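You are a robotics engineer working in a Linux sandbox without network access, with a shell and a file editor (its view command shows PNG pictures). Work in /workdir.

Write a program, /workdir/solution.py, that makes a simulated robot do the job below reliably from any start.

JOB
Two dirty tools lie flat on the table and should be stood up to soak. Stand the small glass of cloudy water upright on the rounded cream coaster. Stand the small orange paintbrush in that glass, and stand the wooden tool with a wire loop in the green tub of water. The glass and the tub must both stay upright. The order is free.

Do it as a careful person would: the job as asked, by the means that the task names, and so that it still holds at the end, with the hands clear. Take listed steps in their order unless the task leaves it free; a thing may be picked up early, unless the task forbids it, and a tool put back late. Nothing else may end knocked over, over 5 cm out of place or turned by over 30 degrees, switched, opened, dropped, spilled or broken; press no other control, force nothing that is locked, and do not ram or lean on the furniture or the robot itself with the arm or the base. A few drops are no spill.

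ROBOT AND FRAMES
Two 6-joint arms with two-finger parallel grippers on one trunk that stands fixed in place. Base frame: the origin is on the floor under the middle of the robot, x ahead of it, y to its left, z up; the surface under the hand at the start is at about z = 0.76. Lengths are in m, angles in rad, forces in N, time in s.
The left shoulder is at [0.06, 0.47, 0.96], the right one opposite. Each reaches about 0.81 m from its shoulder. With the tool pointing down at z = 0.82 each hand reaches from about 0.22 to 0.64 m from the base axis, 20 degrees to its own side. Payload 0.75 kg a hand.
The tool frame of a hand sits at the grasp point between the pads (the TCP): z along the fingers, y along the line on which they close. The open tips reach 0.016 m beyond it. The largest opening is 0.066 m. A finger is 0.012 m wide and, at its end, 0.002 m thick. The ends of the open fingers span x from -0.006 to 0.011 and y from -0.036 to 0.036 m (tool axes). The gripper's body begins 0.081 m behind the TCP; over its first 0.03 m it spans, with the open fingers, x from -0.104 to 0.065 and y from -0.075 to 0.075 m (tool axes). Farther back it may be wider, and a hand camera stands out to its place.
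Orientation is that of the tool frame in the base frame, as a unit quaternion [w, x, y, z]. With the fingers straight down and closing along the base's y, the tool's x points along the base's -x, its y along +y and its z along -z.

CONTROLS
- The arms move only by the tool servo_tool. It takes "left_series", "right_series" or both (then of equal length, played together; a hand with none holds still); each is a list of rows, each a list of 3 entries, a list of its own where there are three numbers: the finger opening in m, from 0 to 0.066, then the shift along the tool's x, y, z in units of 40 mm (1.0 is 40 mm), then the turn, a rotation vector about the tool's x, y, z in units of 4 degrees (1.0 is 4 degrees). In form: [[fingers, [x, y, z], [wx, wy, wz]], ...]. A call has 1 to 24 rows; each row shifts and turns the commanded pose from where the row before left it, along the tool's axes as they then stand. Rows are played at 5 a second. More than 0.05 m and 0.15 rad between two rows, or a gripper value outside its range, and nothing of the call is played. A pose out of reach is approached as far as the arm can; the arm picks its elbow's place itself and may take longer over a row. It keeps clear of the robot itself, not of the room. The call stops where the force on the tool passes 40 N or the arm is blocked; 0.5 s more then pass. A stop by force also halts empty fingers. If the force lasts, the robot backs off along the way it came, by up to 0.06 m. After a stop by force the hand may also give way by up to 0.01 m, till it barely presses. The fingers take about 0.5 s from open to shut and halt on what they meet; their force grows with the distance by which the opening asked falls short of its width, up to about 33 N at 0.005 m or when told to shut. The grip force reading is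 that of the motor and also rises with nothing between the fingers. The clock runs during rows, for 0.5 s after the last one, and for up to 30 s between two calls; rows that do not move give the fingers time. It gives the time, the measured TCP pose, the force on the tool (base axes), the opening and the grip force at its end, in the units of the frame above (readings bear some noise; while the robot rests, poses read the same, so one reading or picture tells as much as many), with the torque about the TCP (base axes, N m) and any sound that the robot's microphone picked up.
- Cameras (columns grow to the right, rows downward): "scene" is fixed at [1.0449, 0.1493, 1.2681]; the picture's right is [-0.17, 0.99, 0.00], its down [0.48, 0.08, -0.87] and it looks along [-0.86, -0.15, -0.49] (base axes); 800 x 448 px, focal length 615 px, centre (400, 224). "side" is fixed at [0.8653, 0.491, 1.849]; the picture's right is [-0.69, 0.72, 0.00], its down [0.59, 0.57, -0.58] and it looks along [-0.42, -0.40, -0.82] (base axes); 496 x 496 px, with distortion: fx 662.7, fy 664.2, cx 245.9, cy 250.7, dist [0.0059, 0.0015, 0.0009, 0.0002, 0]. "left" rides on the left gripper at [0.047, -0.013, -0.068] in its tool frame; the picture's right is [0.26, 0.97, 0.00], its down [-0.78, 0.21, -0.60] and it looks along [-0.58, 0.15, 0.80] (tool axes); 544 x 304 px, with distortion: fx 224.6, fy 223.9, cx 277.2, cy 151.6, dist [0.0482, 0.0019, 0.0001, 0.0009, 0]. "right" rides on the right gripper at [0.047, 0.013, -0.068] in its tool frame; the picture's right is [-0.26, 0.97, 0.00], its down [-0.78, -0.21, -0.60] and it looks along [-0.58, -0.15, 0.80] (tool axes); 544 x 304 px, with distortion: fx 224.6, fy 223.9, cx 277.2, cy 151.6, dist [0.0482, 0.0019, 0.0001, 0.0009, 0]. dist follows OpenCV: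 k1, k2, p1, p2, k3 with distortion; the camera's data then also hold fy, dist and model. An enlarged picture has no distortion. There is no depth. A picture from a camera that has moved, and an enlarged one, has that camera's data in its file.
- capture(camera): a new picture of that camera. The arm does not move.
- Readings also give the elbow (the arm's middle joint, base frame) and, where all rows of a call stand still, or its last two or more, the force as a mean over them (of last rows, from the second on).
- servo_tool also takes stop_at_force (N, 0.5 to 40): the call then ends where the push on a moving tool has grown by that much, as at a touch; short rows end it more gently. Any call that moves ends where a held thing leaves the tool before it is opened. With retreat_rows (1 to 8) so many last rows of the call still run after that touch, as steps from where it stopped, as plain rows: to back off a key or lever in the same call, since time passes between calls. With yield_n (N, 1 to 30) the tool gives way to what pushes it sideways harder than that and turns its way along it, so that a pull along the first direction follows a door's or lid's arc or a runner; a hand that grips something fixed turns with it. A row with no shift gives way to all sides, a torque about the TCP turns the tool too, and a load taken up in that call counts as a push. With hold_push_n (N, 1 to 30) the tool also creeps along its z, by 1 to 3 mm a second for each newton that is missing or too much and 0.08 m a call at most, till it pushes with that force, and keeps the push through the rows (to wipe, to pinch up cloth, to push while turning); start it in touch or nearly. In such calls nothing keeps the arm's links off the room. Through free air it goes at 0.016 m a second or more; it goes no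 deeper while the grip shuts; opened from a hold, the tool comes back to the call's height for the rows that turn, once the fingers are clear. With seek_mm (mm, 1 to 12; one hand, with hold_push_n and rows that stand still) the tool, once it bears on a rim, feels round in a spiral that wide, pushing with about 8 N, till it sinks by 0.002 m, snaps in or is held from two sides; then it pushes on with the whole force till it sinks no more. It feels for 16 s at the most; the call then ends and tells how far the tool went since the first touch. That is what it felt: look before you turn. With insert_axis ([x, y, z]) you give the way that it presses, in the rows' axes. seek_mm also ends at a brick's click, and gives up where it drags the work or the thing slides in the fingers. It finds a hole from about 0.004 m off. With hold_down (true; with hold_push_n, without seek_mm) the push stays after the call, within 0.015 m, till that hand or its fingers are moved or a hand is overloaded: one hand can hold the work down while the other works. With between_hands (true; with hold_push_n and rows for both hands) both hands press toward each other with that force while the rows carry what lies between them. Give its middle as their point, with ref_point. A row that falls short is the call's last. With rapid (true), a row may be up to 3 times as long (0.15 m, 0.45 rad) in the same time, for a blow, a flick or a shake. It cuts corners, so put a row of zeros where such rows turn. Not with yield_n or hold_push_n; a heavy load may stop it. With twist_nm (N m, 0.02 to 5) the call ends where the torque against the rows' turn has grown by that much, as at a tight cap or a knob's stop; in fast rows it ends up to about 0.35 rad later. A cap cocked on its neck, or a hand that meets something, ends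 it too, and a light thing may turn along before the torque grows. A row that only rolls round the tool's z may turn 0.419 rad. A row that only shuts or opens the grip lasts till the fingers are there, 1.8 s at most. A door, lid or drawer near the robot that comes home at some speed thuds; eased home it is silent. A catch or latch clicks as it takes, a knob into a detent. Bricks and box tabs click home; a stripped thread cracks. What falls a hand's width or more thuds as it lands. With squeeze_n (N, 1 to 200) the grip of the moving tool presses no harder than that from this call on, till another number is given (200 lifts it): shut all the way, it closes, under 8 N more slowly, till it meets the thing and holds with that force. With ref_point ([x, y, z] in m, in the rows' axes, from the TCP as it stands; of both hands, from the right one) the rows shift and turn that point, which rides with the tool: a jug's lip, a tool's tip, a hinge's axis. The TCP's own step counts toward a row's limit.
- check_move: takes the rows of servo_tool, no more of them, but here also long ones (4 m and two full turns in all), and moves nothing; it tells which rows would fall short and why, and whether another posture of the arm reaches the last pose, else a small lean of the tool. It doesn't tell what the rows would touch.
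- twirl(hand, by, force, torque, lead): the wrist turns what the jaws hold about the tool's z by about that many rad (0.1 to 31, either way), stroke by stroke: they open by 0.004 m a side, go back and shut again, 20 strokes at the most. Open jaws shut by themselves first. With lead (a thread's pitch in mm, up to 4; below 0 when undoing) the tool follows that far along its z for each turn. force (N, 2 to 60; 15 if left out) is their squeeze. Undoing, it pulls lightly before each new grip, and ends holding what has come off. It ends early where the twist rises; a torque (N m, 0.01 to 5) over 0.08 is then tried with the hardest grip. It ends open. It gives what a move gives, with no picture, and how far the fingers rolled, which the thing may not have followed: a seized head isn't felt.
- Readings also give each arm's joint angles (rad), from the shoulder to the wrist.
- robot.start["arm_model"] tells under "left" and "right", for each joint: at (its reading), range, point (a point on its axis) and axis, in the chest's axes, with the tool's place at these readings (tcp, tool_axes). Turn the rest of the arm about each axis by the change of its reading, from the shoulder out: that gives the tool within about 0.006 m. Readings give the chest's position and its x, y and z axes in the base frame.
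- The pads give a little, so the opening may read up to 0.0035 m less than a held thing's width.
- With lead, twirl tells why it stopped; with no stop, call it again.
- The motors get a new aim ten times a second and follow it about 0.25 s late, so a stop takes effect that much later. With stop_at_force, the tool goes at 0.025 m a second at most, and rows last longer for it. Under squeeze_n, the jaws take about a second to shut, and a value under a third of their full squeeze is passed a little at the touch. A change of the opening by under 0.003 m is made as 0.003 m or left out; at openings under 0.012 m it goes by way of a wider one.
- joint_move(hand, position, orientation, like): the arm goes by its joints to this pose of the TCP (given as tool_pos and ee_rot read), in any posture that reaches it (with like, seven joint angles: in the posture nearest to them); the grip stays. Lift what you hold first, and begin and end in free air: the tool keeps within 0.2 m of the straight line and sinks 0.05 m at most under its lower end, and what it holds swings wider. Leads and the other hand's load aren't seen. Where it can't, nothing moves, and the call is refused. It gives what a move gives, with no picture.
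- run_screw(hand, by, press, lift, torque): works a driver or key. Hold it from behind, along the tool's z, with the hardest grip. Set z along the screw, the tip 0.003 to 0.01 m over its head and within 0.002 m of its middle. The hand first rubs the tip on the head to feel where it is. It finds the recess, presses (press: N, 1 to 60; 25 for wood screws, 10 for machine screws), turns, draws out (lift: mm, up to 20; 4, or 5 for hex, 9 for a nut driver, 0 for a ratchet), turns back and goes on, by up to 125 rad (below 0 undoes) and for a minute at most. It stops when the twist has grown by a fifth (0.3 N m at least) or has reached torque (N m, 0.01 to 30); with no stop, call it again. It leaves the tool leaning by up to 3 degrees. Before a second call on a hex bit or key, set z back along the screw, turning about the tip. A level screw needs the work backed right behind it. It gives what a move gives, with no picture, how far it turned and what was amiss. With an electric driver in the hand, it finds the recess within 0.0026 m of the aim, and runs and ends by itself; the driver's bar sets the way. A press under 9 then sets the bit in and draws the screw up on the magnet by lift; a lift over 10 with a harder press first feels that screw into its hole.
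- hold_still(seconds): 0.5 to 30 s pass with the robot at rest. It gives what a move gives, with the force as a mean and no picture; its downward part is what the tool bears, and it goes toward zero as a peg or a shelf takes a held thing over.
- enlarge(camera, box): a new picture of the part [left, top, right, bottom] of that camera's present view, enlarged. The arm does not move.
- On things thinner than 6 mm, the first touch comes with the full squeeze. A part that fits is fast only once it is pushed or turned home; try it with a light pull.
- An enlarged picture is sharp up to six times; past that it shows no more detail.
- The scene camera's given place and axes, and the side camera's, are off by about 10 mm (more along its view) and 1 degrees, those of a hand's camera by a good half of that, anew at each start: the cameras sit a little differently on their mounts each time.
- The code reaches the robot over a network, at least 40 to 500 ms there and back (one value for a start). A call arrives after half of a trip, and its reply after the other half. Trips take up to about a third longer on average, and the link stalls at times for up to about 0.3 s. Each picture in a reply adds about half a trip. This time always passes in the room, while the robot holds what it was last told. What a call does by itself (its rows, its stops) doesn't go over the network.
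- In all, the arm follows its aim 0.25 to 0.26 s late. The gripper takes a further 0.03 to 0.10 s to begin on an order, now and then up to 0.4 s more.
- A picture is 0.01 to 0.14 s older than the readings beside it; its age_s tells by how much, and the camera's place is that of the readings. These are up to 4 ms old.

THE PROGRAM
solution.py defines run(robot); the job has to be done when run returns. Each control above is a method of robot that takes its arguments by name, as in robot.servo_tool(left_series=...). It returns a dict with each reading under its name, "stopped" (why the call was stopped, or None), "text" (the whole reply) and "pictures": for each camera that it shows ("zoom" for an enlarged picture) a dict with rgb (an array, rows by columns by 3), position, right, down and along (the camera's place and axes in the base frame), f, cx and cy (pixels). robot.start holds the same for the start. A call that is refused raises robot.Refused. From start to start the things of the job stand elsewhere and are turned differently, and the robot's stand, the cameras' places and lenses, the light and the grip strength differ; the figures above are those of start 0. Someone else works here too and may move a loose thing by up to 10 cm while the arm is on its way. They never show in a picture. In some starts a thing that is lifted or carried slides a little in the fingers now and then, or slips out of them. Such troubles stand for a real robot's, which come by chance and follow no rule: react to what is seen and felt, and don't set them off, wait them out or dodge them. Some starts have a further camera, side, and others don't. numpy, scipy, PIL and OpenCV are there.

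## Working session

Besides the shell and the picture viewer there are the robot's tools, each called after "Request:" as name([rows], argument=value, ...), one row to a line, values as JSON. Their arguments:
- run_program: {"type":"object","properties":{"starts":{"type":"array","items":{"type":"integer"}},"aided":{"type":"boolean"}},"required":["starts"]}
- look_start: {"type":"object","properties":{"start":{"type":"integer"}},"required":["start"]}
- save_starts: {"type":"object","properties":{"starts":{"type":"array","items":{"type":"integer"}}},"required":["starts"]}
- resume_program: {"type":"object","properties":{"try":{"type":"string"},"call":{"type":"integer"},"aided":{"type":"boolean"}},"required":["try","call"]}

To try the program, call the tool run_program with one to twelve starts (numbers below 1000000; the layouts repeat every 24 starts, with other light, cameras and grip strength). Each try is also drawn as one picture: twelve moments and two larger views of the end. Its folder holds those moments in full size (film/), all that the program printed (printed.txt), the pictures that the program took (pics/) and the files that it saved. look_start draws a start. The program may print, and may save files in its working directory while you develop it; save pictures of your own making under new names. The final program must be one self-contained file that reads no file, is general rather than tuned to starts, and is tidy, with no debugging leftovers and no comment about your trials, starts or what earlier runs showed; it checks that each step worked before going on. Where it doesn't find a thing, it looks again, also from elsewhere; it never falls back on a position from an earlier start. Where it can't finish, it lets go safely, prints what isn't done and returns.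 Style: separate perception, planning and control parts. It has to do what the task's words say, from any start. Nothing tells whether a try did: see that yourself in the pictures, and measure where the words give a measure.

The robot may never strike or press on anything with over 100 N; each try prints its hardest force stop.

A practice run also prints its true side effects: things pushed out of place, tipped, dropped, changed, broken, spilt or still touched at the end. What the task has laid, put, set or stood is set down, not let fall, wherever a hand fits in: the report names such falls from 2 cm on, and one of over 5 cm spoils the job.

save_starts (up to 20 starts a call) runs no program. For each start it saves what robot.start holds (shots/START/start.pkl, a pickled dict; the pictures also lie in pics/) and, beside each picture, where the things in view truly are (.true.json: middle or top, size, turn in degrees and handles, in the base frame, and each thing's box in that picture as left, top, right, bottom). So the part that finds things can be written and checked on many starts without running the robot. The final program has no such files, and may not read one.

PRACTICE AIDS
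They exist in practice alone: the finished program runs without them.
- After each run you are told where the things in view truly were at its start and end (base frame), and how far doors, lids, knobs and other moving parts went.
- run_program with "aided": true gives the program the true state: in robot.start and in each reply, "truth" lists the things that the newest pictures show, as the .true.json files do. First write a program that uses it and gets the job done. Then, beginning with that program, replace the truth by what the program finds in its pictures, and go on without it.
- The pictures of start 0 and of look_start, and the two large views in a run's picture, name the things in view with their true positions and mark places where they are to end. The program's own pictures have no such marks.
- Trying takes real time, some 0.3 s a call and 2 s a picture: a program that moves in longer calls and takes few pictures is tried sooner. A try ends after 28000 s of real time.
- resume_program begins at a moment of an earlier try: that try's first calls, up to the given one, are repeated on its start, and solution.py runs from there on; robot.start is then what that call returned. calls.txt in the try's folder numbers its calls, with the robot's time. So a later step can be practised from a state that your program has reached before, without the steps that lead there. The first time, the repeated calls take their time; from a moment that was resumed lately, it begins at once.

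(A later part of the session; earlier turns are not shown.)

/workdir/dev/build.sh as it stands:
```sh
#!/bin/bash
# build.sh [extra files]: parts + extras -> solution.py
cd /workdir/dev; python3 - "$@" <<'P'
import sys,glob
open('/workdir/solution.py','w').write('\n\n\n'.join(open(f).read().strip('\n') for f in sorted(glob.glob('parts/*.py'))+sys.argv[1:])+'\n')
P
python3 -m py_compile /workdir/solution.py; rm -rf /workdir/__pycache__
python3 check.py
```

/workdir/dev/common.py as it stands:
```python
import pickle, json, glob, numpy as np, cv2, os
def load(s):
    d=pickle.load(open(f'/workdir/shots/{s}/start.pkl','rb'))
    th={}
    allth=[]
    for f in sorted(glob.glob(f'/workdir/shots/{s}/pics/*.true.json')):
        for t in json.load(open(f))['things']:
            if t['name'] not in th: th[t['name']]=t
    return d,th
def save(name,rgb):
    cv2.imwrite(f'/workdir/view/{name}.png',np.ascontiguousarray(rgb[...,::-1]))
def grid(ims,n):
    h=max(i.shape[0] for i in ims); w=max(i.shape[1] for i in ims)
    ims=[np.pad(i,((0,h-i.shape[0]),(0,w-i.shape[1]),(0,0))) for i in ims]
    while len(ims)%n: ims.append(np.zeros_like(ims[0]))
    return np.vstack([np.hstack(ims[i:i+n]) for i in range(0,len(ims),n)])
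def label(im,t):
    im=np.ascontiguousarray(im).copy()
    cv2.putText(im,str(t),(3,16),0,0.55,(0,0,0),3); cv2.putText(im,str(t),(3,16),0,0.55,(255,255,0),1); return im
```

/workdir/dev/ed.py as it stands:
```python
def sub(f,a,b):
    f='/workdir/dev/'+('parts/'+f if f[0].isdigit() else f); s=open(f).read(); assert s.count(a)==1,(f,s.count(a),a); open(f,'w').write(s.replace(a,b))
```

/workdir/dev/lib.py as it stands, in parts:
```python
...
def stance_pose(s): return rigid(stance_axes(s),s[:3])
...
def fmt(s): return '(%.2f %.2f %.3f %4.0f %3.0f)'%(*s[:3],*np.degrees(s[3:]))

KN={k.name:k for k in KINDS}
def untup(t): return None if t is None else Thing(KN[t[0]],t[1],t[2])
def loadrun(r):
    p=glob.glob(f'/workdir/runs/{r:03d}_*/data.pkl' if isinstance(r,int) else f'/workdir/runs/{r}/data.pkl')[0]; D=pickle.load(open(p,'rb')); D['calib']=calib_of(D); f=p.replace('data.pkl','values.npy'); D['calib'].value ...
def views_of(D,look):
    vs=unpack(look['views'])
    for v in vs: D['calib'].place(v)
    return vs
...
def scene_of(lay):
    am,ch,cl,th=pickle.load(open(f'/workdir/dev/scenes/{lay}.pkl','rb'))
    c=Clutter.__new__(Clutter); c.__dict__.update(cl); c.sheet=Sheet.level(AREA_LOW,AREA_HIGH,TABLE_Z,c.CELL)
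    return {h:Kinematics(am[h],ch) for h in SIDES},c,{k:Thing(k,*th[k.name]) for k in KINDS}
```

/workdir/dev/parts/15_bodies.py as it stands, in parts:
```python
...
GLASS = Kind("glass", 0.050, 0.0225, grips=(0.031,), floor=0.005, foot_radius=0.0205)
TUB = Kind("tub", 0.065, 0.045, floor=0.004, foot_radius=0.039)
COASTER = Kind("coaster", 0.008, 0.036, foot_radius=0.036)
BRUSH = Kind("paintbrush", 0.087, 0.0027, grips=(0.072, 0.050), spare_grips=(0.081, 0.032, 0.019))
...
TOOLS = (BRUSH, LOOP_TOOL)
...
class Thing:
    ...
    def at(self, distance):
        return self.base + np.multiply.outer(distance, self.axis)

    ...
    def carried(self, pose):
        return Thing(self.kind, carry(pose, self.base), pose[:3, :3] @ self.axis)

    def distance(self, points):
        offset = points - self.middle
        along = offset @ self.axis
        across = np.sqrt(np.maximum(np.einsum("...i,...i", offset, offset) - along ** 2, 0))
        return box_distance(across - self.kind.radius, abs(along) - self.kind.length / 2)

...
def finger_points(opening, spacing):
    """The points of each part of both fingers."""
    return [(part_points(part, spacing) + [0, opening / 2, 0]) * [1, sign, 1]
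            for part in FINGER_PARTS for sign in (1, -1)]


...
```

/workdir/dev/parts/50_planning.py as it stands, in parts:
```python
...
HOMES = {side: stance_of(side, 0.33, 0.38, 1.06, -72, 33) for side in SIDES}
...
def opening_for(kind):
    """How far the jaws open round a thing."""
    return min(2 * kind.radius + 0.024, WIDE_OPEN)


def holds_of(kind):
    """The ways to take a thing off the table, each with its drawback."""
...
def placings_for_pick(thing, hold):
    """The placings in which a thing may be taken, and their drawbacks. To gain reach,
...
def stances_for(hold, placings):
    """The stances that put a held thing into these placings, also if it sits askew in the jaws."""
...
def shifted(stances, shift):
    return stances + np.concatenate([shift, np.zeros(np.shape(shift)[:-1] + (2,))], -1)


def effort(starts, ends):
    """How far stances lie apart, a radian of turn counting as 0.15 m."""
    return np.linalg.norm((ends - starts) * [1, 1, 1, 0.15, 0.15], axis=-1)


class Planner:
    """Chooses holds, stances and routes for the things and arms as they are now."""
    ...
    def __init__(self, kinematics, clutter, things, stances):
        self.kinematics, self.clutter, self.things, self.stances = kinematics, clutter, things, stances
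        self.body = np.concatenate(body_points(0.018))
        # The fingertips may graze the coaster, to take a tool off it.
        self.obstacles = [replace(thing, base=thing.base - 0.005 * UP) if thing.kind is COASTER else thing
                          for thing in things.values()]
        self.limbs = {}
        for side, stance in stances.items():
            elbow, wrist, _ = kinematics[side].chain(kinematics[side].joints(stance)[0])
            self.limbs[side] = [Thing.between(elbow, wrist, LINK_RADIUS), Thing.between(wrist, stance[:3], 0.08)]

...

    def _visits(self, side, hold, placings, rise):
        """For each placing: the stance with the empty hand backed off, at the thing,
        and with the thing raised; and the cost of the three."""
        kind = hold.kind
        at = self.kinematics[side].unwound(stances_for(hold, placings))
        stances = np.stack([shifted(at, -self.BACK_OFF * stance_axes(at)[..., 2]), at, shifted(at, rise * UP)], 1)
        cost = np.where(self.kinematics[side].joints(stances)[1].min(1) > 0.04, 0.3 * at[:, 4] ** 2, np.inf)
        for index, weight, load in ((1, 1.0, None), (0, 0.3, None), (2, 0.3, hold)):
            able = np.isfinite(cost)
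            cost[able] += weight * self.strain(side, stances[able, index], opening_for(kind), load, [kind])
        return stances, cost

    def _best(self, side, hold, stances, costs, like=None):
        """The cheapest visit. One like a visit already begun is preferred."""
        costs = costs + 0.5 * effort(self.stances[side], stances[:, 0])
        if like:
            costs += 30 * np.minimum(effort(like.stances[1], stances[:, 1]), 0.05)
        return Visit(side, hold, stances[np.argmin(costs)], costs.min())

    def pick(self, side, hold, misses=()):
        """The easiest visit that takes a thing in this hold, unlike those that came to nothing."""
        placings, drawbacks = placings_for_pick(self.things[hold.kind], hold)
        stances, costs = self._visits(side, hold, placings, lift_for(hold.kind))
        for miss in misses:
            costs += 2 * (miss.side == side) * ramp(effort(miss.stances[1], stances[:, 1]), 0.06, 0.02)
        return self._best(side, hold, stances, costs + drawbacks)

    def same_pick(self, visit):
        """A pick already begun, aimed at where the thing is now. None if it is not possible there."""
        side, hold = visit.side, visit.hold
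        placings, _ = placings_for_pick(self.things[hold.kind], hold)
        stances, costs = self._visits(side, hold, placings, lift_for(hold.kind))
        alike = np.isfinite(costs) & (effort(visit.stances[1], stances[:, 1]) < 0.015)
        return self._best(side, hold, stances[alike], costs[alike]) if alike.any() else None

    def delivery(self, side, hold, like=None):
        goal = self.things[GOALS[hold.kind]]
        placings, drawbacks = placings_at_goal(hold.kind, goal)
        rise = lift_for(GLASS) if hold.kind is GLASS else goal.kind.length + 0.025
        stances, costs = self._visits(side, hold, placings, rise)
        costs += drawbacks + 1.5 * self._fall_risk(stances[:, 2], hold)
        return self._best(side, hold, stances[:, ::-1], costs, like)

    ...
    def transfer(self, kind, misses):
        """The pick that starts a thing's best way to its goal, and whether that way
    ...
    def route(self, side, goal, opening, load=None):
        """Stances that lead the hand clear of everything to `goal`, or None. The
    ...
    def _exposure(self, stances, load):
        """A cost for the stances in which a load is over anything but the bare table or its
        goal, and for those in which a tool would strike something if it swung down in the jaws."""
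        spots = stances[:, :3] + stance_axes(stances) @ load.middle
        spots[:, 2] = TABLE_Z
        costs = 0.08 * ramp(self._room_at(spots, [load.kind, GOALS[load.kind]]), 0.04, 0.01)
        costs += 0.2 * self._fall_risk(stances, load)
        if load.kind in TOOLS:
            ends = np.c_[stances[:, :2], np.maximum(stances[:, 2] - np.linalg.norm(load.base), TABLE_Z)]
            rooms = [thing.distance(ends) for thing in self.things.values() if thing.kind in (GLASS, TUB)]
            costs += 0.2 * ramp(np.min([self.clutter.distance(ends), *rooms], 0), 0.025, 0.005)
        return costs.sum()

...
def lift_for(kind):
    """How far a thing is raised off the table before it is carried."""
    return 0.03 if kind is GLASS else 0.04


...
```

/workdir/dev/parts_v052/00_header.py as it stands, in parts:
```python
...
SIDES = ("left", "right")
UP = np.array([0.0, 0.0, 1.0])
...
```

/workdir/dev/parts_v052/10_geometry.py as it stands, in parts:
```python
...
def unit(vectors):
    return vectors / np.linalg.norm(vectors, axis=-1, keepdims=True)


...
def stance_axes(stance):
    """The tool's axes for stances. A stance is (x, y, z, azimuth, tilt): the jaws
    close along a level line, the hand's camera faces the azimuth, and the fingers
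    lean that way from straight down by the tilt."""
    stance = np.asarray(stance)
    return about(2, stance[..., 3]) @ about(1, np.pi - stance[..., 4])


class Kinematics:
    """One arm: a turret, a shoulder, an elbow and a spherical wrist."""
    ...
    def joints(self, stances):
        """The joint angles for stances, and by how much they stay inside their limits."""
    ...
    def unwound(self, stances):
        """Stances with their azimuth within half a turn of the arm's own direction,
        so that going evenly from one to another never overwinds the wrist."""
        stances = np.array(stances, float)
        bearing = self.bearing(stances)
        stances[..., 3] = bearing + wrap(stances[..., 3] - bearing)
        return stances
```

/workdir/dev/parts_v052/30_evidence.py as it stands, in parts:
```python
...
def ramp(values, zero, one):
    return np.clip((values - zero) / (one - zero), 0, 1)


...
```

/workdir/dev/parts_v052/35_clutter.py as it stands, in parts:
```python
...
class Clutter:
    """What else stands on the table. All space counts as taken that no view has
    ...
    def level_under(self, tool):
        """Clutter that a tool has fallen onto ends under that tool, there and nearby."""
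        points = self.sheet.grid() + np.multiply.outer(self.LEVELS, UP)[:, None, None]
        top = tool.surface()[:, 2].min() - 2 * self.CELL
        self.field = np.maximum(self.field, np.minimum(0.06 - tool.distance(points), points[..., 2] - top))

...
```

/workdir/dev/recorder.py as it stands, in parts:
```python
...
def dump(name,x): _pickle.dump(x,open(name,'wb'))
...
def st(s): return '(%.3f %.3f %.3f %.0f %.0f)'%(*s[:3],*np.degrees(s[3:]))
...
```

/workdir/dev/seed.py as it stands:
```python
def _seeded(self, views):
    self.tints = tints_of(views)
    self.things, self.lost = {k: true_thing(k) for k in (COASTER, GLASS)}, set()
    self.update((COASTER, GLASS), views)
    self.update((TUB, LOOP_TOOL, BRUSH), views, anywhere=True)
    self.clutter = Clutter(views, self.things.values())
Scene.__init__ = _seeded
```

```bash
cd /workdir/dev; export OMP_NUM_THREADS=1 OPENBLAS_NUM_THREADS=1; cat replay.py | head -40; cat > w1.py <<'P'
from lib import *
D=loadrun('054_start246'); L=D['looks']
views=views_of(D,L[2]); things={KN[l['kind']]:untup(l['found']) for l in L[:5]}
c=Clutter(views,things.values()); st=D['start']; K={h:Kinematics(st['arm_model'][h],st['chest position']) for h in SIDES}
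things={KN[l['kind']]:untup(l['found']) for l in L[-6:]}
pickle.dump((st['arm_model'],st['chest position'],{k:v for k,v in c.__dict__.items() if k!='sheet'},{k.name:(t.base,t.axis) for k,t in things.items()}),open('scenes/246.pkl','wb'))
P
python3 w1.py; cat > w2.py <<'P'
from lib import *
K,c,th=scene_of(246); b=th[BRUSH]; print(b,b.is_raised_tool,th[GLASS],th[COASTER]); c.level_under(b)
print('gap to glass',th[GLASS].distance(b.at(np.linspace(0,0.087,10))).round(4)); print('clutter',c.distance(b.at(np.linspace(0,0.087,10))).round(4))
P=Planner(K,c,th,dict(HOMES))
for h,d in holds_of(BRUSH):
    for s in SIDES:
        pl,dr=placings_for_pick(b,h); at=K[s].unwound(stances_for(h,pl)); m=K[s].joints(at)[1]
        f=np.concatenate(finger_points(opening_for(BRUSH),0.014)); pts=at[:,None,:3]+np.concatenate([f,P.body])@np.swapaxes(stance_axes(at),1,2)
        rooms={t.kind.name[:4]:t.distance(pts).min(1) for t in P.obstacles if t.kind is not BRUSH}; rooms['clut']=c.distance(pts).min(1)
        r=np.min(list(rooms.values()),0); r[m<0.04]=-1; i=np.argmax(r)
        if r[i]>0.0005: print(s,'%.3f'%(-h.base@h.axis),fmt(at[i]),'m %.2f'%m[i],{k:round(v[i]*1e3,1) for k,v in rooms.items()},'%.1f'%P.pick(s,h).cost)
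print(P.transfer(BRUSH,[]))
P
python3 w2.py
```

```text
from lib import *
import json,sys
def ik(K,pose):
    axes=pose[:3,:3]; x,y,z=pose[:3,3]-K.hand*axes[:,2]-K.shoulder
    bend=np.arccos(np.clip((x*x+y*y+z*z-K.upper**2-K.fore**2)/(2*K.upper*K.fore),-1,1)); lift=np.arctan2(np.hypot(x,y),z)-np.arctan2(K.fore*np.sin(bend),K.upper+K.fore*np.cos(bend)); t=np.arctan2(y,x)
    r=(about(2,t)@about(1,lift+bend)).T@axes
    return np.array([K.sense*t,lift-K.crook,bend+K.crook,K.sense*np.arctan2(r[1,2],r[0,2]),np.arccos(np.clip(r[2,2],-1,1)),K.sense*np.arctan2(r[2,1],-r[2,0])])
class FakeRobot:
    def __init__(s,d): s.start=d
def replay(run):
    """batches: list of (first call, time, [looks]); a look is a list of views"""
    d,_=load(int(run.split('start')[1])); rig=Rig(FakeRobot(d)); root=f'/workdir/runs/{run}/'
    calls=[l.split() for l in open(root+'calls.txt')]; pics=iter(sorted(glob.glob(root+'pics/*_zoom.json'),key=lambda p:int(os.path.basename(p).split('_')[0])))
    batches=[]; prev=None
    for c in calls:
        if c[-1]=='enlarge':
            if prev!='enlarge': batches.append((int(c[0]),float(c[1]),[]))
            p=next(pics); t=json.load(open(p)); t['path']=p[:-4]+'png'; g=batches[-1][2]
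            if g and np.linalg.norm(np.subtract(g[-1][-1]['position'],t['position']))<0.004: g[-1].append(t)
            else: g.append([t])
        prev=c[-1]
    home={s:rig.kinematics[s].joints(HOMES[s])[0] for s in SIDES}; out=[]; last={s:np.array(d['pictures'][s]['position']) for s in SIDES}
    for n,tm,groups in batches:
        joints=dict(home); cams=[]
        for g in groups:
            told=told_pose(g[-1]); cam=[c for c in rig.lenses if c not in SIDES and np.linalg.norm(told[:3,3]-rig.lenses[c]['position'])<0.003]
            if not cam:
                o=[]
                for s in SIDES:
                    tool=told@np.linalg.inv(rig.mounts[s]); q=ik(rig.kinematics[s],tool); K=rig.kinematics[s]
                    o.append((abs(tool[2,1])+np.maximum(np.maximum(K.limits[:,0]-q,q-K.limits[:,1]),0).sum()+10*np.linalg.norm(K.pose(q)[:3,3]-tool[:3,3])+0.3*np.linalg.norm(told[:3,3]-last[s]),s,q))
                if len(out)>=15 and cams and cams[-1]=='right': o=[o[0]]
                if len(out)<15: o=[o[0 if len(out)<8 else 1]]
                _,s,q=min(o,key=lambda a:a[0]); joints[s]=q; cam=[s]; last[s]=told[:3,3]
            cams.append(cam[0])
        looks=[]; order=list(rig.lenses)
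        for cam,g in zip(cams,groups):
            if not looks or order.index(cam)<=order.index(looks[-1][-1][0]): looks.append([])
            looks[-1].append((cam,g,joints))
        out.append((n,tm,looks))
Thing(kind=Kind(name='paintbrush', length=0.087, radius=0.0027, grips=(0.072, 0.05), spare_grips=(0.081, 0.032, 0.019), floor=0.0, foot_radius=0.0), base=array([0.38857611, 0.06585515, 0.77204678]), axis=array([-0.51927329,  0.85454208, -0.01063406])) True Thing(kind=Kind(name='glass', length=0.05, radius=0.0225, grips=(0.031,), spare_grips=(), floor=0.005, foot_radius=0.0205), base=array([0.38777489, 0.11116074, 0.768     ]), axis=array([0., 0., 1.])) Thing(kind=Kind(name='coaster', length=0.008, radius=0.036, grips=(), spare_grips=(), floor=0.0, foot_radius=0.036), base=array([0.38428151, 0.11027371, 0.76      ]), axis=array([0., 0., 1.]))
gap to glass [0.0228 0.0148 0.0077 0.0025 0.0003 0.0021 0.0071 0.014  0.022  0.0305]
clutter [0.1121 0.1027 0.0934 0.0841 0.0749 0.0659 0.057  0.0484 0.0401 0.0318]
left 0.080 (0.34 0.13 0.785 -204 -33) m 0.11 {'tub': np.float64(108.2), 'coas': np.float64(9.2), 'glas': np.float64(16.1), 'wire': np.float64(141.5), 'clut': np.float64(8.2)} inf
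left 0.078 (0.35 0.13 0.785 -204 -25) m 0.16 {'tub': np.float64(99.5), 'coas': np.float64(9.2), 'glas': np.float64(15.5), 'wire': np.float64(139.5), 'clut': np.float64(12.5)} inf
left 0.076 (0.35 0.13 0.785 -204 -17) m 0.31 {'tub': np.float64(86.2), 'coas': np.float64(8.4), 'glas': np.float64(11.7), 'wire': np.float64(131.2), 'clut': np.float64(14.3)} inf
left 0.074 (0.35 0.13 0.785 -204  -9) m 0.47 {'tub': np.float64(72.8), 'coas': np.float64(7.0), 'glas': np.float64(6.1), 'wire': np.float64(117.4), 'clut': np.float64(15.5)} inf
left 0.072 (0.35 0.13 0.785 -204  -1) m 0.36 {'tub': np.float64(59.8), 'coas': np.float64(5.6), 'glas': np.float64(1.3), 'wire': np.float64(104.1), 'clut': np.float64(16.2)} inf
left 0.072 (0.35 0.13 0.785  -24   1) m 0.63 {'tub': np.float64(61.0), 'coas': np.float64(5.6), 'glas': np.float64(1.3), 'wire': np.float64(81.3), 'clut': np.float64(16.2)} inf
left 0.074 (0.35 0.13 0.785  -24   9) m 0.48 {'tub': np.float64(78.3), 'coas': np.float64(7.0), 'glas': np.float64(6.1), 'wire': np.float64(102.1), 'clut': np.float64(15.5)} inf
left 0.076 (0.35 0.13 0.785  -24  17) m 0.31 {'tub': np.float64(95.2), 'coas': np.float64(8.4), 'glas': np.float64(11.7), 'wire': np.float64(123.4), 'clut': np.float64(14.3)} inf
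left 0.078 (0.35 0.13 0.785  -24  25) m 0.16 {'tub': np.float64(104.0), 'coas': np.float64(9.2), 'glas': np.float64(15.5), 'wire': np.float64(139.5), 'clut': np.float64(12.5)} inf
left 0.080 (0.34 0.13 0.785  -24  33) m 0.11 {'tub': np.float64(108.2), 'coas': np.float64(9.2), 'glas': np.float64(16.1), 'wire': np.float64(141.5), 'clut': np.float64(8.2)} inf
left 0.083 (0.34 0.13 0.784   -7  41) m 0.40 {'tub': np.float64(113.6), 'coas': np.float64(6.4), 'glas': np.float64(12.6), 'wire': np.float64(146.3), 'clut': np.float64(9.2)} inf
left 0.085 (0.34 0.13 0.783   -7  49) m 0.30 {'tub': np.float64(114.8), 'coas': np.float64(6.5), 'glas': np.float64(13.8), 'wire': np.float64(147.5), 'clut': np.float64(3.2)} inf
left 0.061 (0.35 0.11 0.784   -7  41) m 0.40 {'tub': np.float64(102.5), 'coas': np.float64(5.8), 'glas': np.float64(0.6), 'wire': np.float64(139.3), 'clut': np.float64(20.3)} inf
left 0.063 (0.35 0.11 0.783   -7  49) m 0.35 {'tub': np.float64(103.7), 'coas': np.float64(5.8), 'glas': np.float64(1.7), 'wire': np.float64(140.4), 'clut': np.float64(16.2)} inf
left 0.089 (0.34 0.14 0.785 -187 -33) m 0.32 {'tub': np.float64(117.9), 'coas': np.float64(10.4), 'glas': np.float64(17.2), 'wire': np.float64(149.1), 'clut': np.float64(9.8)} inf
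left 0.087 (0.34 0.14 0.785 -187 -25) m 0.32 {'tub': np.float64(111.0), 'coas': np.float64(9.6), 'glas': np.float64(16.6), 'wire': np.float64(148.5), 'clut': np.float64(9.8)} inf
left 0.085 (0.34 0.14 0.785 -204 -17) m 0.29 {'tub': np.float64(90.6), 'coas': np.float64(9.3), 'glas': np.float64(17.2), 'wire': np.float64(136.3), 'clut': np.float64(10.4)} inf
left 0.083 (0.34 0.14 0.785 -222  -9) m 0.09 {'tub': np.float64(78.0), 'coas': np.float64(8.2), 'glas': np.float64(9.4), 'wire': np.float64(121.7), 'clut': np.float64(9.3)} inf
left 0.081 (0.35 0.14 0.784 -204  -1) m 0.36 {'tub': np.float64(63.7), 'coas': np.float64(7.0), 'glas': np.float64(5.7), 'wire': np.float64(108.9), 'clut': np.float64(11.8)} inf
left 0.079 (0.35 0.13 0.785 -204   7) m 0.29 {'tub': np.float64(51.7), 'coas': np.float64(7.2), 'glas': np.float64(0.7), 'wire': np.float64(96.6), 'clut': np.float64(13.1)} inf
left 0.079 (0.35 0.13 0.785  -24  -7) m 0.58 {'tub': np.float64(44.5), 'coas': np.float64(7.2), 'glas': np.float64(0.7), 'wire': np.float64(67.4), 'clut': np.float64(13.1)} inf
left 0.081 (0.35 0.14 0.784  -24   1) m 0.65 {'tub': np.float64(61.6), 'coas': np.float64(7.0), 'glas': np.float64(5.7), 'wire': np.float64(86.8), 'clut': np.float64(11.8)} inf
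left 0.083 (0.34 0.14 0.785  -42   9) m 0.44 {'tub': np.float64(84.9), 'coas': np.float64(8.2), 'glas': np.float64(9.4), 'wire': np.float64(109.3), 'clut': np.float64(9.3)} inf
left 0.085 (0.34 0.14 0.785  -24  17) m 0.29 {'tub': np.float64(97.2), 'coas': np.float64(9.3), 'glas': np.float64(17.2), 'wire': np.float64(129.0), 'clut': np.float64(10.4)} inf
left 0.087 (0.34 0.14 0.785   -7  25) m 0.32 {'tub': np.float64(117.3), 'coas': np.float64(9.6), 'glas': np.float64(16.6), 'wire': np.float64(148.5), 'clut': np.float64(9.8)} inf
left 0.089 (0.34 0.14 0.785   -7  33) m 0.32 {'tub': np.float64(117.9), 'coas': np.float64(10.4), 'glas': np.float64(17.2), 'wire': np.float64(149.1), 'clut': np.float64(9.8)} inf
left 0.092 (0.34 0.14 0.784   -7  41) m 0.39 {'tub': np.float64(118.8), 'coas': np.float64(10.4), 'glas': np.float64(18.1), 'wire': np.float64(150.0), 'clut': np.float64(8.1)} inf
left 0.094 (0.33 0.14 0.783   -7  49) m 0.27 {'tub': np.float64(120.0), 'coas': np.float64(10.6), 'glas': np.float64(19.3), 'wire': np.float64(151.1), 'clut': np.float64(3.3)} inf
left 0.015 (0.38 0.08 0.786   70  15) m 0.37 {'tub': np.float64(67.0), 'coas': np.float64(6.2), 'glas': np.float64(1.8), 'wire': np.float64(79.1), 'clut': np.float64(71.0)} inf
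right 0.015 (0.38 0.08 0.786   70  15) m 0.16 {'tub': np.float64(67.0), 'coas': np.float64(6.2), 'glas': np.float64(1.8), 'wire': np.float64(79.1), 'clut': np.float64(71.0)} inf
left 0.013 (0.38 0.08 0.786   70  23) m 0.29 {'tub': np.float64(74.0), 'coas': np.float64(6.2), 'glas': np.float64(6.2), 'wire': np.float64(86.1), 'clut': np.float64(76.9)} inf
right 0.013 (0.38 0.08 0.786   70  23) m 0.28 {'tub': np.float64(74.0), 'coas': np.float64(6.2), 'glas': np.float64(6.2), 'wire': np.float64(86.1), 'clut': np.float64(76.9)} inf
left 0.011 (0.38 0.07 0.785   70  31) m 0.20 {'tub': np.float64(81.3), 'coas': np.float64(6.2), 'glas': np.float64(6.7), 'wire': np.float64(94.0), 'clut': np.float64(80.9)} inf
right 0.011 (0.38 0.07 0.785   70  31) m 0.31 {'tub': np.float64(81.3), 'coas': np.float64(6.2), 'glas': np.float64(6.7), 'wire': np.float64(94.0), 'clut': np.float64(80.9)} inf
left 0.008 (0.38 0.07 0.785   70  39) m 0.08 {'tub': np.float64(87.1), 'coas': np.float64(6.2), 'glas': np.float64(7.5), 'wire': np.float64(102.8), 'clut': np.float64(81.9)} inf
right 0.008 (0.38 0.07 0.785   70  39) m 0.09 {'tub': np.float64(87.1), 'coas': np.float64(6.2), 'glas': np.float64(7.5), 'wire': np.float64(102.8), 'clut': np.float64(81.9)} inf
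right 0.006 (0.38 0.07 0.784   87  47) m 0.27 {'tub': np.float64(82.6), 'coas': np.float64(6.2), 'glas': np.float64(5.7), 'wire': np.float64(85.8), 'clut': np.float64(87.4)} inf
left 0.011 (0.38 0.07 0.785 -110 -31) m 0.20 {'tub': np.float64(81.3), 'coas': np.float64(6.2), 'glas': np.float64(6.7), 'wire': np.float64(94.0), 'clut': np.float64(80.9)} inf
right 0.011 (0.38 0.07 0.785 -110 -31) m 0.28 {'tub': np.float64(81.3), 'coas': np.float64(6.2), 'glas': np.float64(6.7), 'wire': np.float64(94.0), 'clut': np.float64(80.9)} inf
left 0.013 (0.38 0.08 0.786 -110 -23) m 0.29 {'tub': np.float64(74.0), 'coas': np.float64(6.2), 'glas': np.float64(6.2), 'wire': np.float64(86.1), 'clut': np.float64(76.9)} inf
right 0.013 (0.38 0.08 0.786 -110 -23) m 0.17 {'tub': np.float64(74.0), 'coas': np.float64(6.2), 'glas': np.float64(6.2), 'wire': np.float64(86.1), 'clut': np.float64(76.9)} inf
left 0.015 (0.38 0.08 0.786 -110 -15) m 0.37 {'tub': np.float64(67.0), 'coas': np.float64(6.2), 'glas': np.float64(1.8), 'wire': np.float64(79.1), 'clut': np.float64(71.0)} inf
right 0.015 (0.38 0.08 0.786 -110 -15) m 0.12 {'tub': np.float64(67.0), 'coas': np.float64(6.2), 'glas': np.float64(1.8), 'wire': np.float64(79.1), 'clut': np.float64(71.0)} inf
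(None, False)
```

```bash
cd /workdir/dev; export OMP_NUM_THREADS=1 OPENBLAS_NUM_THREADS=1; python3 - <<'P'
from ed import sub
f='50_planning.py'
sub(f,'''    def _visits(self, side, hold, placings, rise):
        """For each placing: the stance with the empty hand backed off, at the thing,
        and with the thing raised; and the cost of the three."""''','''    def _visits(self, side, hold, placings, lift):
        """For each placing: the stance with the empty hand backed off, at the thing,
        and with the thing raised by the shift `lift`; and the cost of the three."""''')
sub(f,"at, shifted(at, rise * UP)], 1)","at, shifted(at, lift)], 1)")
sub(f,'''    def pick(self, side, hold, misses=()):
        """The easiest visit that takes a thing in this hold, unlike those that came to nothing."""
        placings, drawbacks = placings_for_pick(self.things[hold.kind], hold)
        stances, costs = self._visits(side, hold, placings, lift_for(hold.kind))
''','''    def _picks(self, side, hold):
        """The stances and costs of all ways to take a thing in this hold. A tool that
        lies against a vessel is lifted away from it."""
        thing, lift = self.things[hold.kind], lift_for(hold.kind)
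        if thing.kind in TOOLS:
            points = thing.at(np.linspace(0, thing.kind.length, 15))
            for vessel in self.vessels:
                gaps = vessel.distance(points)
                lift += 0.012 * ramp(gaps.min(), 0.015, 0) * unit((points[gaps.argmin()] - vessel.base) * [1, 1, 0])
        placings, drawbacks = placings_for_pick(thing, hold)
        stances, costs = self._visits(side, hold, placings, lift)
        return stances, costs + drawbacks

    def pick(self, side, hold, misses=()):
        """The easiest visit that takes a thing in this hold, unlike those that came to nothing."""
        stances, costs = self._picks(side, hold)
''')
sub(f,"return self._best(side, hold, stances, costs + drawbacks)\n\n    def same_pick","return self._best(side, hold, stances, costs)\n\n    def same_pick")
sub(f,'''        side, hold = visit.side, visit.hold
        placings, _ = placings_for_pick(self.things[hold.kind], hold)
        stances, costs = self._visits(side, hold, placings, lift_for(hold.kind))
        alike = np.isfinite(costs) & (effort(visit.stances[1], stances[:, 1]) < 0.015)
        return self._best(side, hold, stances[alike], costs[alike]) if alike.any() else None
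''','''        stances, costs = self._picks(visit.side, visit.hold)
        alike = np.isfinite(costs) & (effort(visit.stances[1], stances[:, 1]) < 0.015)
        return self._best(visit.side, visit.hold, stances[alike], costs[alike]) if alike.any() else None
''')
sub(f,'''        rise = lift_for(GLASS) if hold.kind is GLASS else goal.kind.length + 0.025
        stances, costs = self._visits(side, hold, placings, rise)''','''        lift = lift_for(GLASS) if hold.kind is GLASS else (goal.kind.length + 0.025) * UP
        stances, costs = self._visits(side, hold, placings, lift)''')
sub(f,'''    """How far a thing is raised off the table before it is carried."""
    return 0.03 if kind is GLASS else 0.04''','''    """The shift that raises a thing off the table before it is carried."""
    return (0.03 if kind is GLASS else 0.04) * UP''')
sub(f,'''            rooms = [thing.distance(ends) for thing in self.things.values() if thing.kind in (GLASS, TUB)]
''','''            rooms = [vessel.distance(ends) for vessel in self.vessels]
''')
sub(f,'''        # The fingertips may graze''','''        self.vessels = [thing for thing in things.values() if thing.kind in (GLASS, TUB)]
        # The fingertips may graze''')
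P
grep -n "lift_for\|def ramp" -A0 parts/*.py; grep -n "def ramp" -A4 parts/*.py; python3 w2.py | tail -1; cat > w3.py <<'P'
from lib import *
K,c,things=scene_of(246); c.level_under(things[BRUSH]); H=HOMES
for i in range(3):
    v,rel=Planner(K,c,things,dict(H)).transfer(BRUSH,[])
    print(v and (v.side,rel,v.cost,fmt(v.stances[1]),fmt(v.stances[2]),-v.hold.base@v.hold.axis))
    if not v: break
    P=Planner(K,c,things,{**H,v.side:v.stances[2]}); w=(P.set_down if rel else P.delivery)(v.side,v.hold); things[BRUSH]=v.hold.carried(stance_pose(w.stances[1])); print(things[BRUSH].middle,P.route(v.side,w.stances[0],0.005,v.hold) is not None)
    if not rel: break
P
python3 w3.py; ./build.sh recorder.py seed.py
```

```text
parts/30_evidence.py:5:def ramp(values, zero, one):
--
parts/50_planning.py:166:        thing, lift = self.things[hold.kind], lift_for(hold.kind)
--
parts/50_planning.py:192:        lift = lift_for(GLASS) if hold.kind is GLASS else (goal.kind.length + 0.025) * UP
--
parts/50_planning.py:227:            costs = later._visits(visit.side, visit.hold, flat, lift_for(kind))[1]
--
parts/50_planning.py:229:        stances, costs = self._visits(side, hold, flat, lift_for(kind))
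--
parts/50_planning.py:323:def lift_for(kind):
parts/30_evidence.py:5:def ramp(values, zero, one):
parts/30_evidence.py-6-    return np.clip((values - zero) / (one - zero), 0, 1)
parts/30_evidence.py-7-
parts/30_evidence.py-8-
parts/30_evidence.py-9-def tints_of(views):
       [ 0.33598043,  0.13001767,  0.8250041 , -1.02476158,  0.1502606 ]]), cost=np.float64(5.204619915208655)), False)
('left', False, np.float64(5.204619915208655), '(0.35 0.14 0.785  -59   9)', '(0.34 0.13 0.825  -59   9)', np.float64(0.08294510688054985))
[0.39730429 0.12069014 0.81604196] True
unused: ['_time']
```

Request:
resume_program(try="052_start246", call=239, aided=true)

```text
start 246: the program ran to its end; ended at 610 s after 296 calls; force stops 0; side effects: none; picture: runs/055_start246/film.png
truly, at the start (base frame, m): small glass middle [0.452, -0.099, 0.785], turned -57.0 degrees; round clay coaster middle [0.386, 0.111, 0.764], turned -177.0 degrees; small paintbrush middle [0.423, -0.17, 0.762], turned -10.0 degrees; wire loop tool middle [0.303, -0.01, 0.766], turned 90.0 degrees; clay reclaim tub middle [0.518, 0.137, 0.793], turned -39.0 degrees; clear plastic film middle [0.338, 0.251, 0.773], its own corners [[0.254, 0.321, 0.76], [0.241, 0.201, 0.76], [0.422, 0.181, 0.76], [0.436, 0.298, 0.76]], 99% lying open; clear parts tray middle [0.336, 0.245, 0.769], turned -90.0 degrees; instruction leaflet middle [0.327, 0.239, 0.76], its own corners [[0.238, 0.297, 0.76], [0.258, 0.159, 0.76], [0.416, 0.182, 0.76], [0.396, 0.32, 0.76]], 100% lying open; lid middle [0.622, 0.259, 0.88], turned -96.0 degrees
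truly, at the end (base frame, m): small glass middle [0.391, 0.112, 0.793], turned -87.0 degrees; round clay coaster middle [0.386, 0.111, 0.764], turned -177.0 degrees; small paintbrush middle [0.394, 0.121, 0.81], turned -119.0 degrees; wire loop tool middle [0.523, 0.12, 0.813], turned 104.0 degrees; clay reclaim tub middle [0.518, 0.137, 0.793], turned -39.0 degrees; wheel speed dial middle [0.362, 0.531, 0.799], turned to 0.0 degrees (shut 0.0, open 180.0); wheel head middle [0.358, 0.596, 0.841], turned -90.0 degrees; used paper towel middle [0.294, 0.447, 0.765], its own corners [[0.246, 0.478, 0.763], [0.291, 0.39, 0.765], [0.342, 0.416, 0.763], [0.297, 0.504, 0.764]], 100% lying open; used paper towel middle [0.284, 0.471, 0.77], its own corners [[0.239, 0.533, 0.769], [0.302, 0.395, 0.768], [0.329, 0.409, 0.771], [0.266, 0.547, 0.771]], 90% lying open; cardboard box middle [0.376, 0.536, 0.801], turned -71.0 degrees; clear plastic film middle [0.338, 0.251, 0.773], its own corners [[0.254, 0.321, 0.76], [0.241, 0.201, 0.76], [0.422, 0.181, 0.76], [0.436, 0.298, 0.76]], 99% lying open; splash pan middle [0.358, 0.596, 0.827], turned -79.0 degrees; vase shaping guide middle [0.316, 0.517, 0.767], turned -90.0 degrees; clear parts tray middle [0.336, 0.245, 0.769], turned -90.0 degrees; bowl shaping guide middle [0.331, 0.532, 0.767], turned -90.0 degrees; instruction leaflet middle [0.327, 0.239, 0.76], its own corners [[0.238, 0.297, 0.76], [0.258, 0.159, 0.76], [0.416, 0.182, 0.76], [0.396, 0.32, 0.76]], 100% lying open
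truly, parts that move: wheel speed dial turns from 0 (shut) to 180 (open) degrees: 0 at the start, 0 to 0 on the way, 0 at the end; wheel spindle turns from 0 (shut) to 360 (open) degrees: -0 at the start, -0 to -0 on the way, -0 at the end
Trying again: the paintbrush is not in the left hand.
```

```bash
cd /workdir/runs/055_start246; cut -c1-170 notes.txt | tail -38; cd /workdir/dev; export OMP_NUM_THREADS=1 OPENBLAS_NUM_THREADS=1; python3 v1.py | cut -c1-170
```

```text
[145 466s] MOVED wire loop tool [ -3.  13. -10.] since 144
[156 484s] L12 near tub nv 4 cert 1.77 shift [ 0.1 -0.4  0. ] err [-3.1 -0.3  0. ] 0.00
[160 484s] L13 near coast nv 4 cert 0.78 shift [ 0.5 -0.   0. ] err [-1.6 -1.3  0. ] 0.00
[164 484s] L14 near glass nv 4 cert 1.34 shift [0.1 0.1 0. ] err [-3.  -1.5  0. ] 0.00
[168 484s] L15 near wire  nv 4 cert 1.62 shift [ -3.6  10.7 -10. ] err [-2.2 -3.9  4.3] 1.29
[172 484s] L16 near wire  nv 4 cert 1.61 shift [ 0.7  0.3 -0.1] err [-1.5 -3.6  4.2] 1.33
[176 484s] L17 near paint nv 4 cert 1.30 shift [0.7 0.5 1.1] err [-2.8 -0.6  2.2] 0.49
[176 484s] MOVE paint left  cost 5.09 (0.344 0.138 0.786 -59 16) grip 0.085
[182 503s] L18 near paint nv 4 cert 1.34 shift [ 0.3 -1.5  0.9] err [-2.6 -2.1  3.1] 1.33
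[188 508s] L19 near paint nv 4 cert 1.17 shift [ 0.   0.5 -0.2] err [-2.6 -1.7  2.9] 2.41
[190 515s] gripped w 0.00 fz 2.90
[190 515s] LET_GO <run_path>.Setback: the paintbrush is not in the left hand
[200 528s] L20 near tub nv 4 cert 1.78 shift [-0.3  0.6  0. ] err [-3.4  0.2  0. ] 0.00
[204 528s] L21 near coast nv 4 cert 1.24 shift [0.2 0.5 0. ] err [-1.5 -0.8  0. ] 0.00
[208 528s] L22 near glass nv 4 cert 1.33 shift [-0.   0.1  0. ] err [-3.  -1.4  0. ] 0.00
[212 528s] L23 near wire  nv 4 cert 1.62 shift [-0.6 -0.2  0.2] err [-2.1 -3.8  4.4] 1.49
[216 528s] L24 near paint nv 4 cert 1.65 shift [-25.6  -2.9 -11.6] err [-3.5 -0.7  0. ] 0.38
[220 528s] L25 near paint nv 4 cert 1.68 shift [-0.  -0.1  0. ] err [-3.5 -0.8  0. ] 0.42
[220 528s] MOVE paint left  cost 5.17 (0.331 0.135 0.777 -76 16) grip 0.085
[226 551s] L26 near paint nv 4 cert 1.61 shift [-0.   0.2  0. ] err [-3.6 -0.5  0. ] 1.22
[232 556s] L27 near paint nv 4 cert 1.55 shift [-0.4  1.1  0. ] err [-3.9  0.6  0. ] 0.17
[240 565s] touched [-0.2 -0.1  0.8] fz 2.30
[241 567s] gripped w 3.60 fz 3.30
[246 570s] L28 hand paint nv 4 cert 2.55 shift [-0.3  0.4  1.3] 2.99 err [-2.4 -0.8  1. ] 2.88
[253 577s] L29 hand paint nv 4 cert 3.00 shift [-1.2 -1.3  2.7] 0.55 err [-3.6 -0.9 -1.4] 2.60
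[253 577s] L30 near glass nv 4 cert 2.22 shift [-1.   0.3  0. ] err [-4.1 -1.1  0. ] 0.00
[255 580s] lower (0.396 0.125 0.863 -120 -49) lean 23.00
[262 586s] L31 hand paint nv 4 cert 3.26 shift [-3.4  0.1  0.7] 0.20 err [-4.  -3.2 -4.4] 0.20
[262 586s] L32 near glass nv 4 cert 2.09 shift [-0.2 -0.3  0. ] err [-4.3 -1.4  0. ] 0.00
[262 586s] lowered True off [-0.   0.6  0.6] fz -6.60
[263 590s] MOVED small paintbrush [-3. -4. -8.] since 262
[272 602s] L33 near tub nv 4 cert 1.74 shift [ 0.5 -0.8  0. ] err [-2.9 -0.6  0. ] 0.00
[276 602s] L34 near coast nv 4 cert 1.40 shift [ 0.2 -0.1  0. ] err [-1.3 -0.9  0. ] 0.00
[280 602s] L35 near glass nv 4 cert 1.44 shift [ 0.7 -0.2  0. ] err [-3.6 -1.6  0. ] 0.00
[284 602s] L36 near wire  nv 4 cert 1.62 shift [ 0.7  0.6 -0.4] err [-1.4 -3.2  4. ] 1.42
[288 602s] L37 near paint nv 4 cert 1.96 shift [-1.3 -0.3 -1.4] err [-2.3  0.5  2.1] 0.90
[292 602s] L38 near paint nv 4 cert 1.97 shift [-0.4  0.4  0.1] err [-2.7  0.9  2.3] 1.99
[292 602s] end [('glass', 0), ('clay ', 0), ('paint', 122), ('oop t', 42), ('eclai', 0)]
0 g36r0.8 r0.00 L29|w78r~2.7 r0.00 L27|w118l0.8 r0.01 L51 >-59|p76r1.3 r0.02 L47 >-45 15s
1 g36r0.5 r0.00 L14|w113l1.7 r0.04 L70 >-75|p73r1.1 r0.01 L43 >0 4s
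2 g36l0.5 r0.00 L13|w115r~2.5 r0.00 L15|w116l0.9 r0.06 L51 >-59|p48r~2.8 r0.00 L14|p73l1.0 r0.00 L27 >29 32s
3 g36r0.8 r0.00 L22|w115l1.3 r0.03 L44 >-75|p73r1.1 r0.01 L46 >104 5s
4 g36r0.7 r0.00 L21|w115r~2.3 r0.00 L12|w116l0.8 r0.02 L43 >-89|p73r1.1 r0.02 L21 >105 15s
5 g36r0.6 r0.00 L17|w115r1.0 r0.02 L42 >30|p45r~2.9 r0.00 L16|p73l1.0 r0.00 L33 >29 19s
6 g36r0.9 r0.00 L23|w113l1.1 r0.03 L36 >-75|p73r1.0 r0.01 L27 >90 4s
7 g36r0.7 r0.00 L19|w115r~2.3 r0.00 L11|w116l0.8 r0.04 L38 >-60|p73r1.0 r0.01 L36 >105 13s
8 g36r0.7 r0.00 L22|w115r~2.3 r0.00 L24|w116l0.8 r0.02 L56 >-74|p72r1.9 r0.00 L37 >14 11s
9 g36r0.4 r0.00 L24|w113r2.7 r0.02 L47 >59|p73r1.0 r0.01 L38 >105 5s
10 g36l0.6 r0.00 L10|w116l0.9 r0.04 L58 >-59|p73r1.1 r0.01 L30 >119 5s
11 g36l0.5 r0.00 L18|w113r2.4 r0.03 L45 >29|p48r~3.0 r0.00 L11|p76r1.4 r0.00 L40 >0 16s
12 g36r0.7 r0.00 L20|w115l2.9 r0.08 L40 >-14|p76l1.6 r0.01 L33 >29 7s
13 g36r0.6 r0.00 L19|w78r~2.3 r0.00 L15|w116l0.8 r0.02 L53 >-75|p73r1.0 r0.00 L23 >105 14s
14 g36l1.0 r0.00 L27|w111l1.8 r0.02 L29 >29|p73r1.2 r0.02 L38 >105 3s
15 g36r0.9 r0.00 L25|w115r~2.8 r0.00 L14|w119l1.2 r0.01 L46 >-89|p76r1.3 r0.04 L48 >-60 13s
16 g36l2.1 r0.00 L22|w115l0.9 r0.03 L43 >-90|p73r1.5 r0.01 L42 >120 5s
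17 g36r1.0 r0.00 L29|w78r~3.2 r0.00 L19|w119l1.2 r0.01 L58 >-60|p70r2.4 r0.00 L43 >-30 8s
18 g36l0.4 r0.00 L9|w113l1.9 r0.02 L29 >30|p41r~4.8 r0.00 L13|p73l1.0 r0.00 L36 >30 22s
19 g36l0.4 r0.00 L10|w119l1.1 r0.02 L54 >-75|p73r1.1 r0.01 L36 >105 4s
20 g36l0.4 r0.00 L10|w121l1.7 r0.04 L58 >-30|p43r~4.1 r0.00 L20|p76l1.3 r0.00 L38 >45 23s
21 g36r0.7 r0.00 L26|w115r~2.6 r0.00 L40|w119l1.1 r0.02 L55 >-45|p76r1.4 r0.02 L44 >90 12s
22 g36l3.5 r0.00 L32|w115r~2.3 r0.00 L13|w115l0.8 r0.02 L36 >-105|p78r1.8 r0.00 L43 >29 19s
23 g36r1.2 r0.00 L23|w78r~2.3 r0.00 L20|w116l0.8 r0.04 L55 >-59|p76r2.4 r0.01 L51 >14 11s
mean risk, carries [0.03819333 3.66666667]
```

```bash
cd /workdir/dev; ./build.sh; awk 'length>120{print FILENAME": "FNR": "length}' /workdir/solution.py; grep -nE "open\(|pickle|truth|TODO|debug|REC|note\(" /workdir/solution.py; wc -l /workdir/solution.py; md5sum /workdir/solution.py; cp /workdir/solution.py final_candidate3.py.txt; cp -r parts parts_v056
```

```text
1790 /workdir/solution.py
3262127bb0dc786a5f377fe485b18b6b  /workdir/solution.py
```

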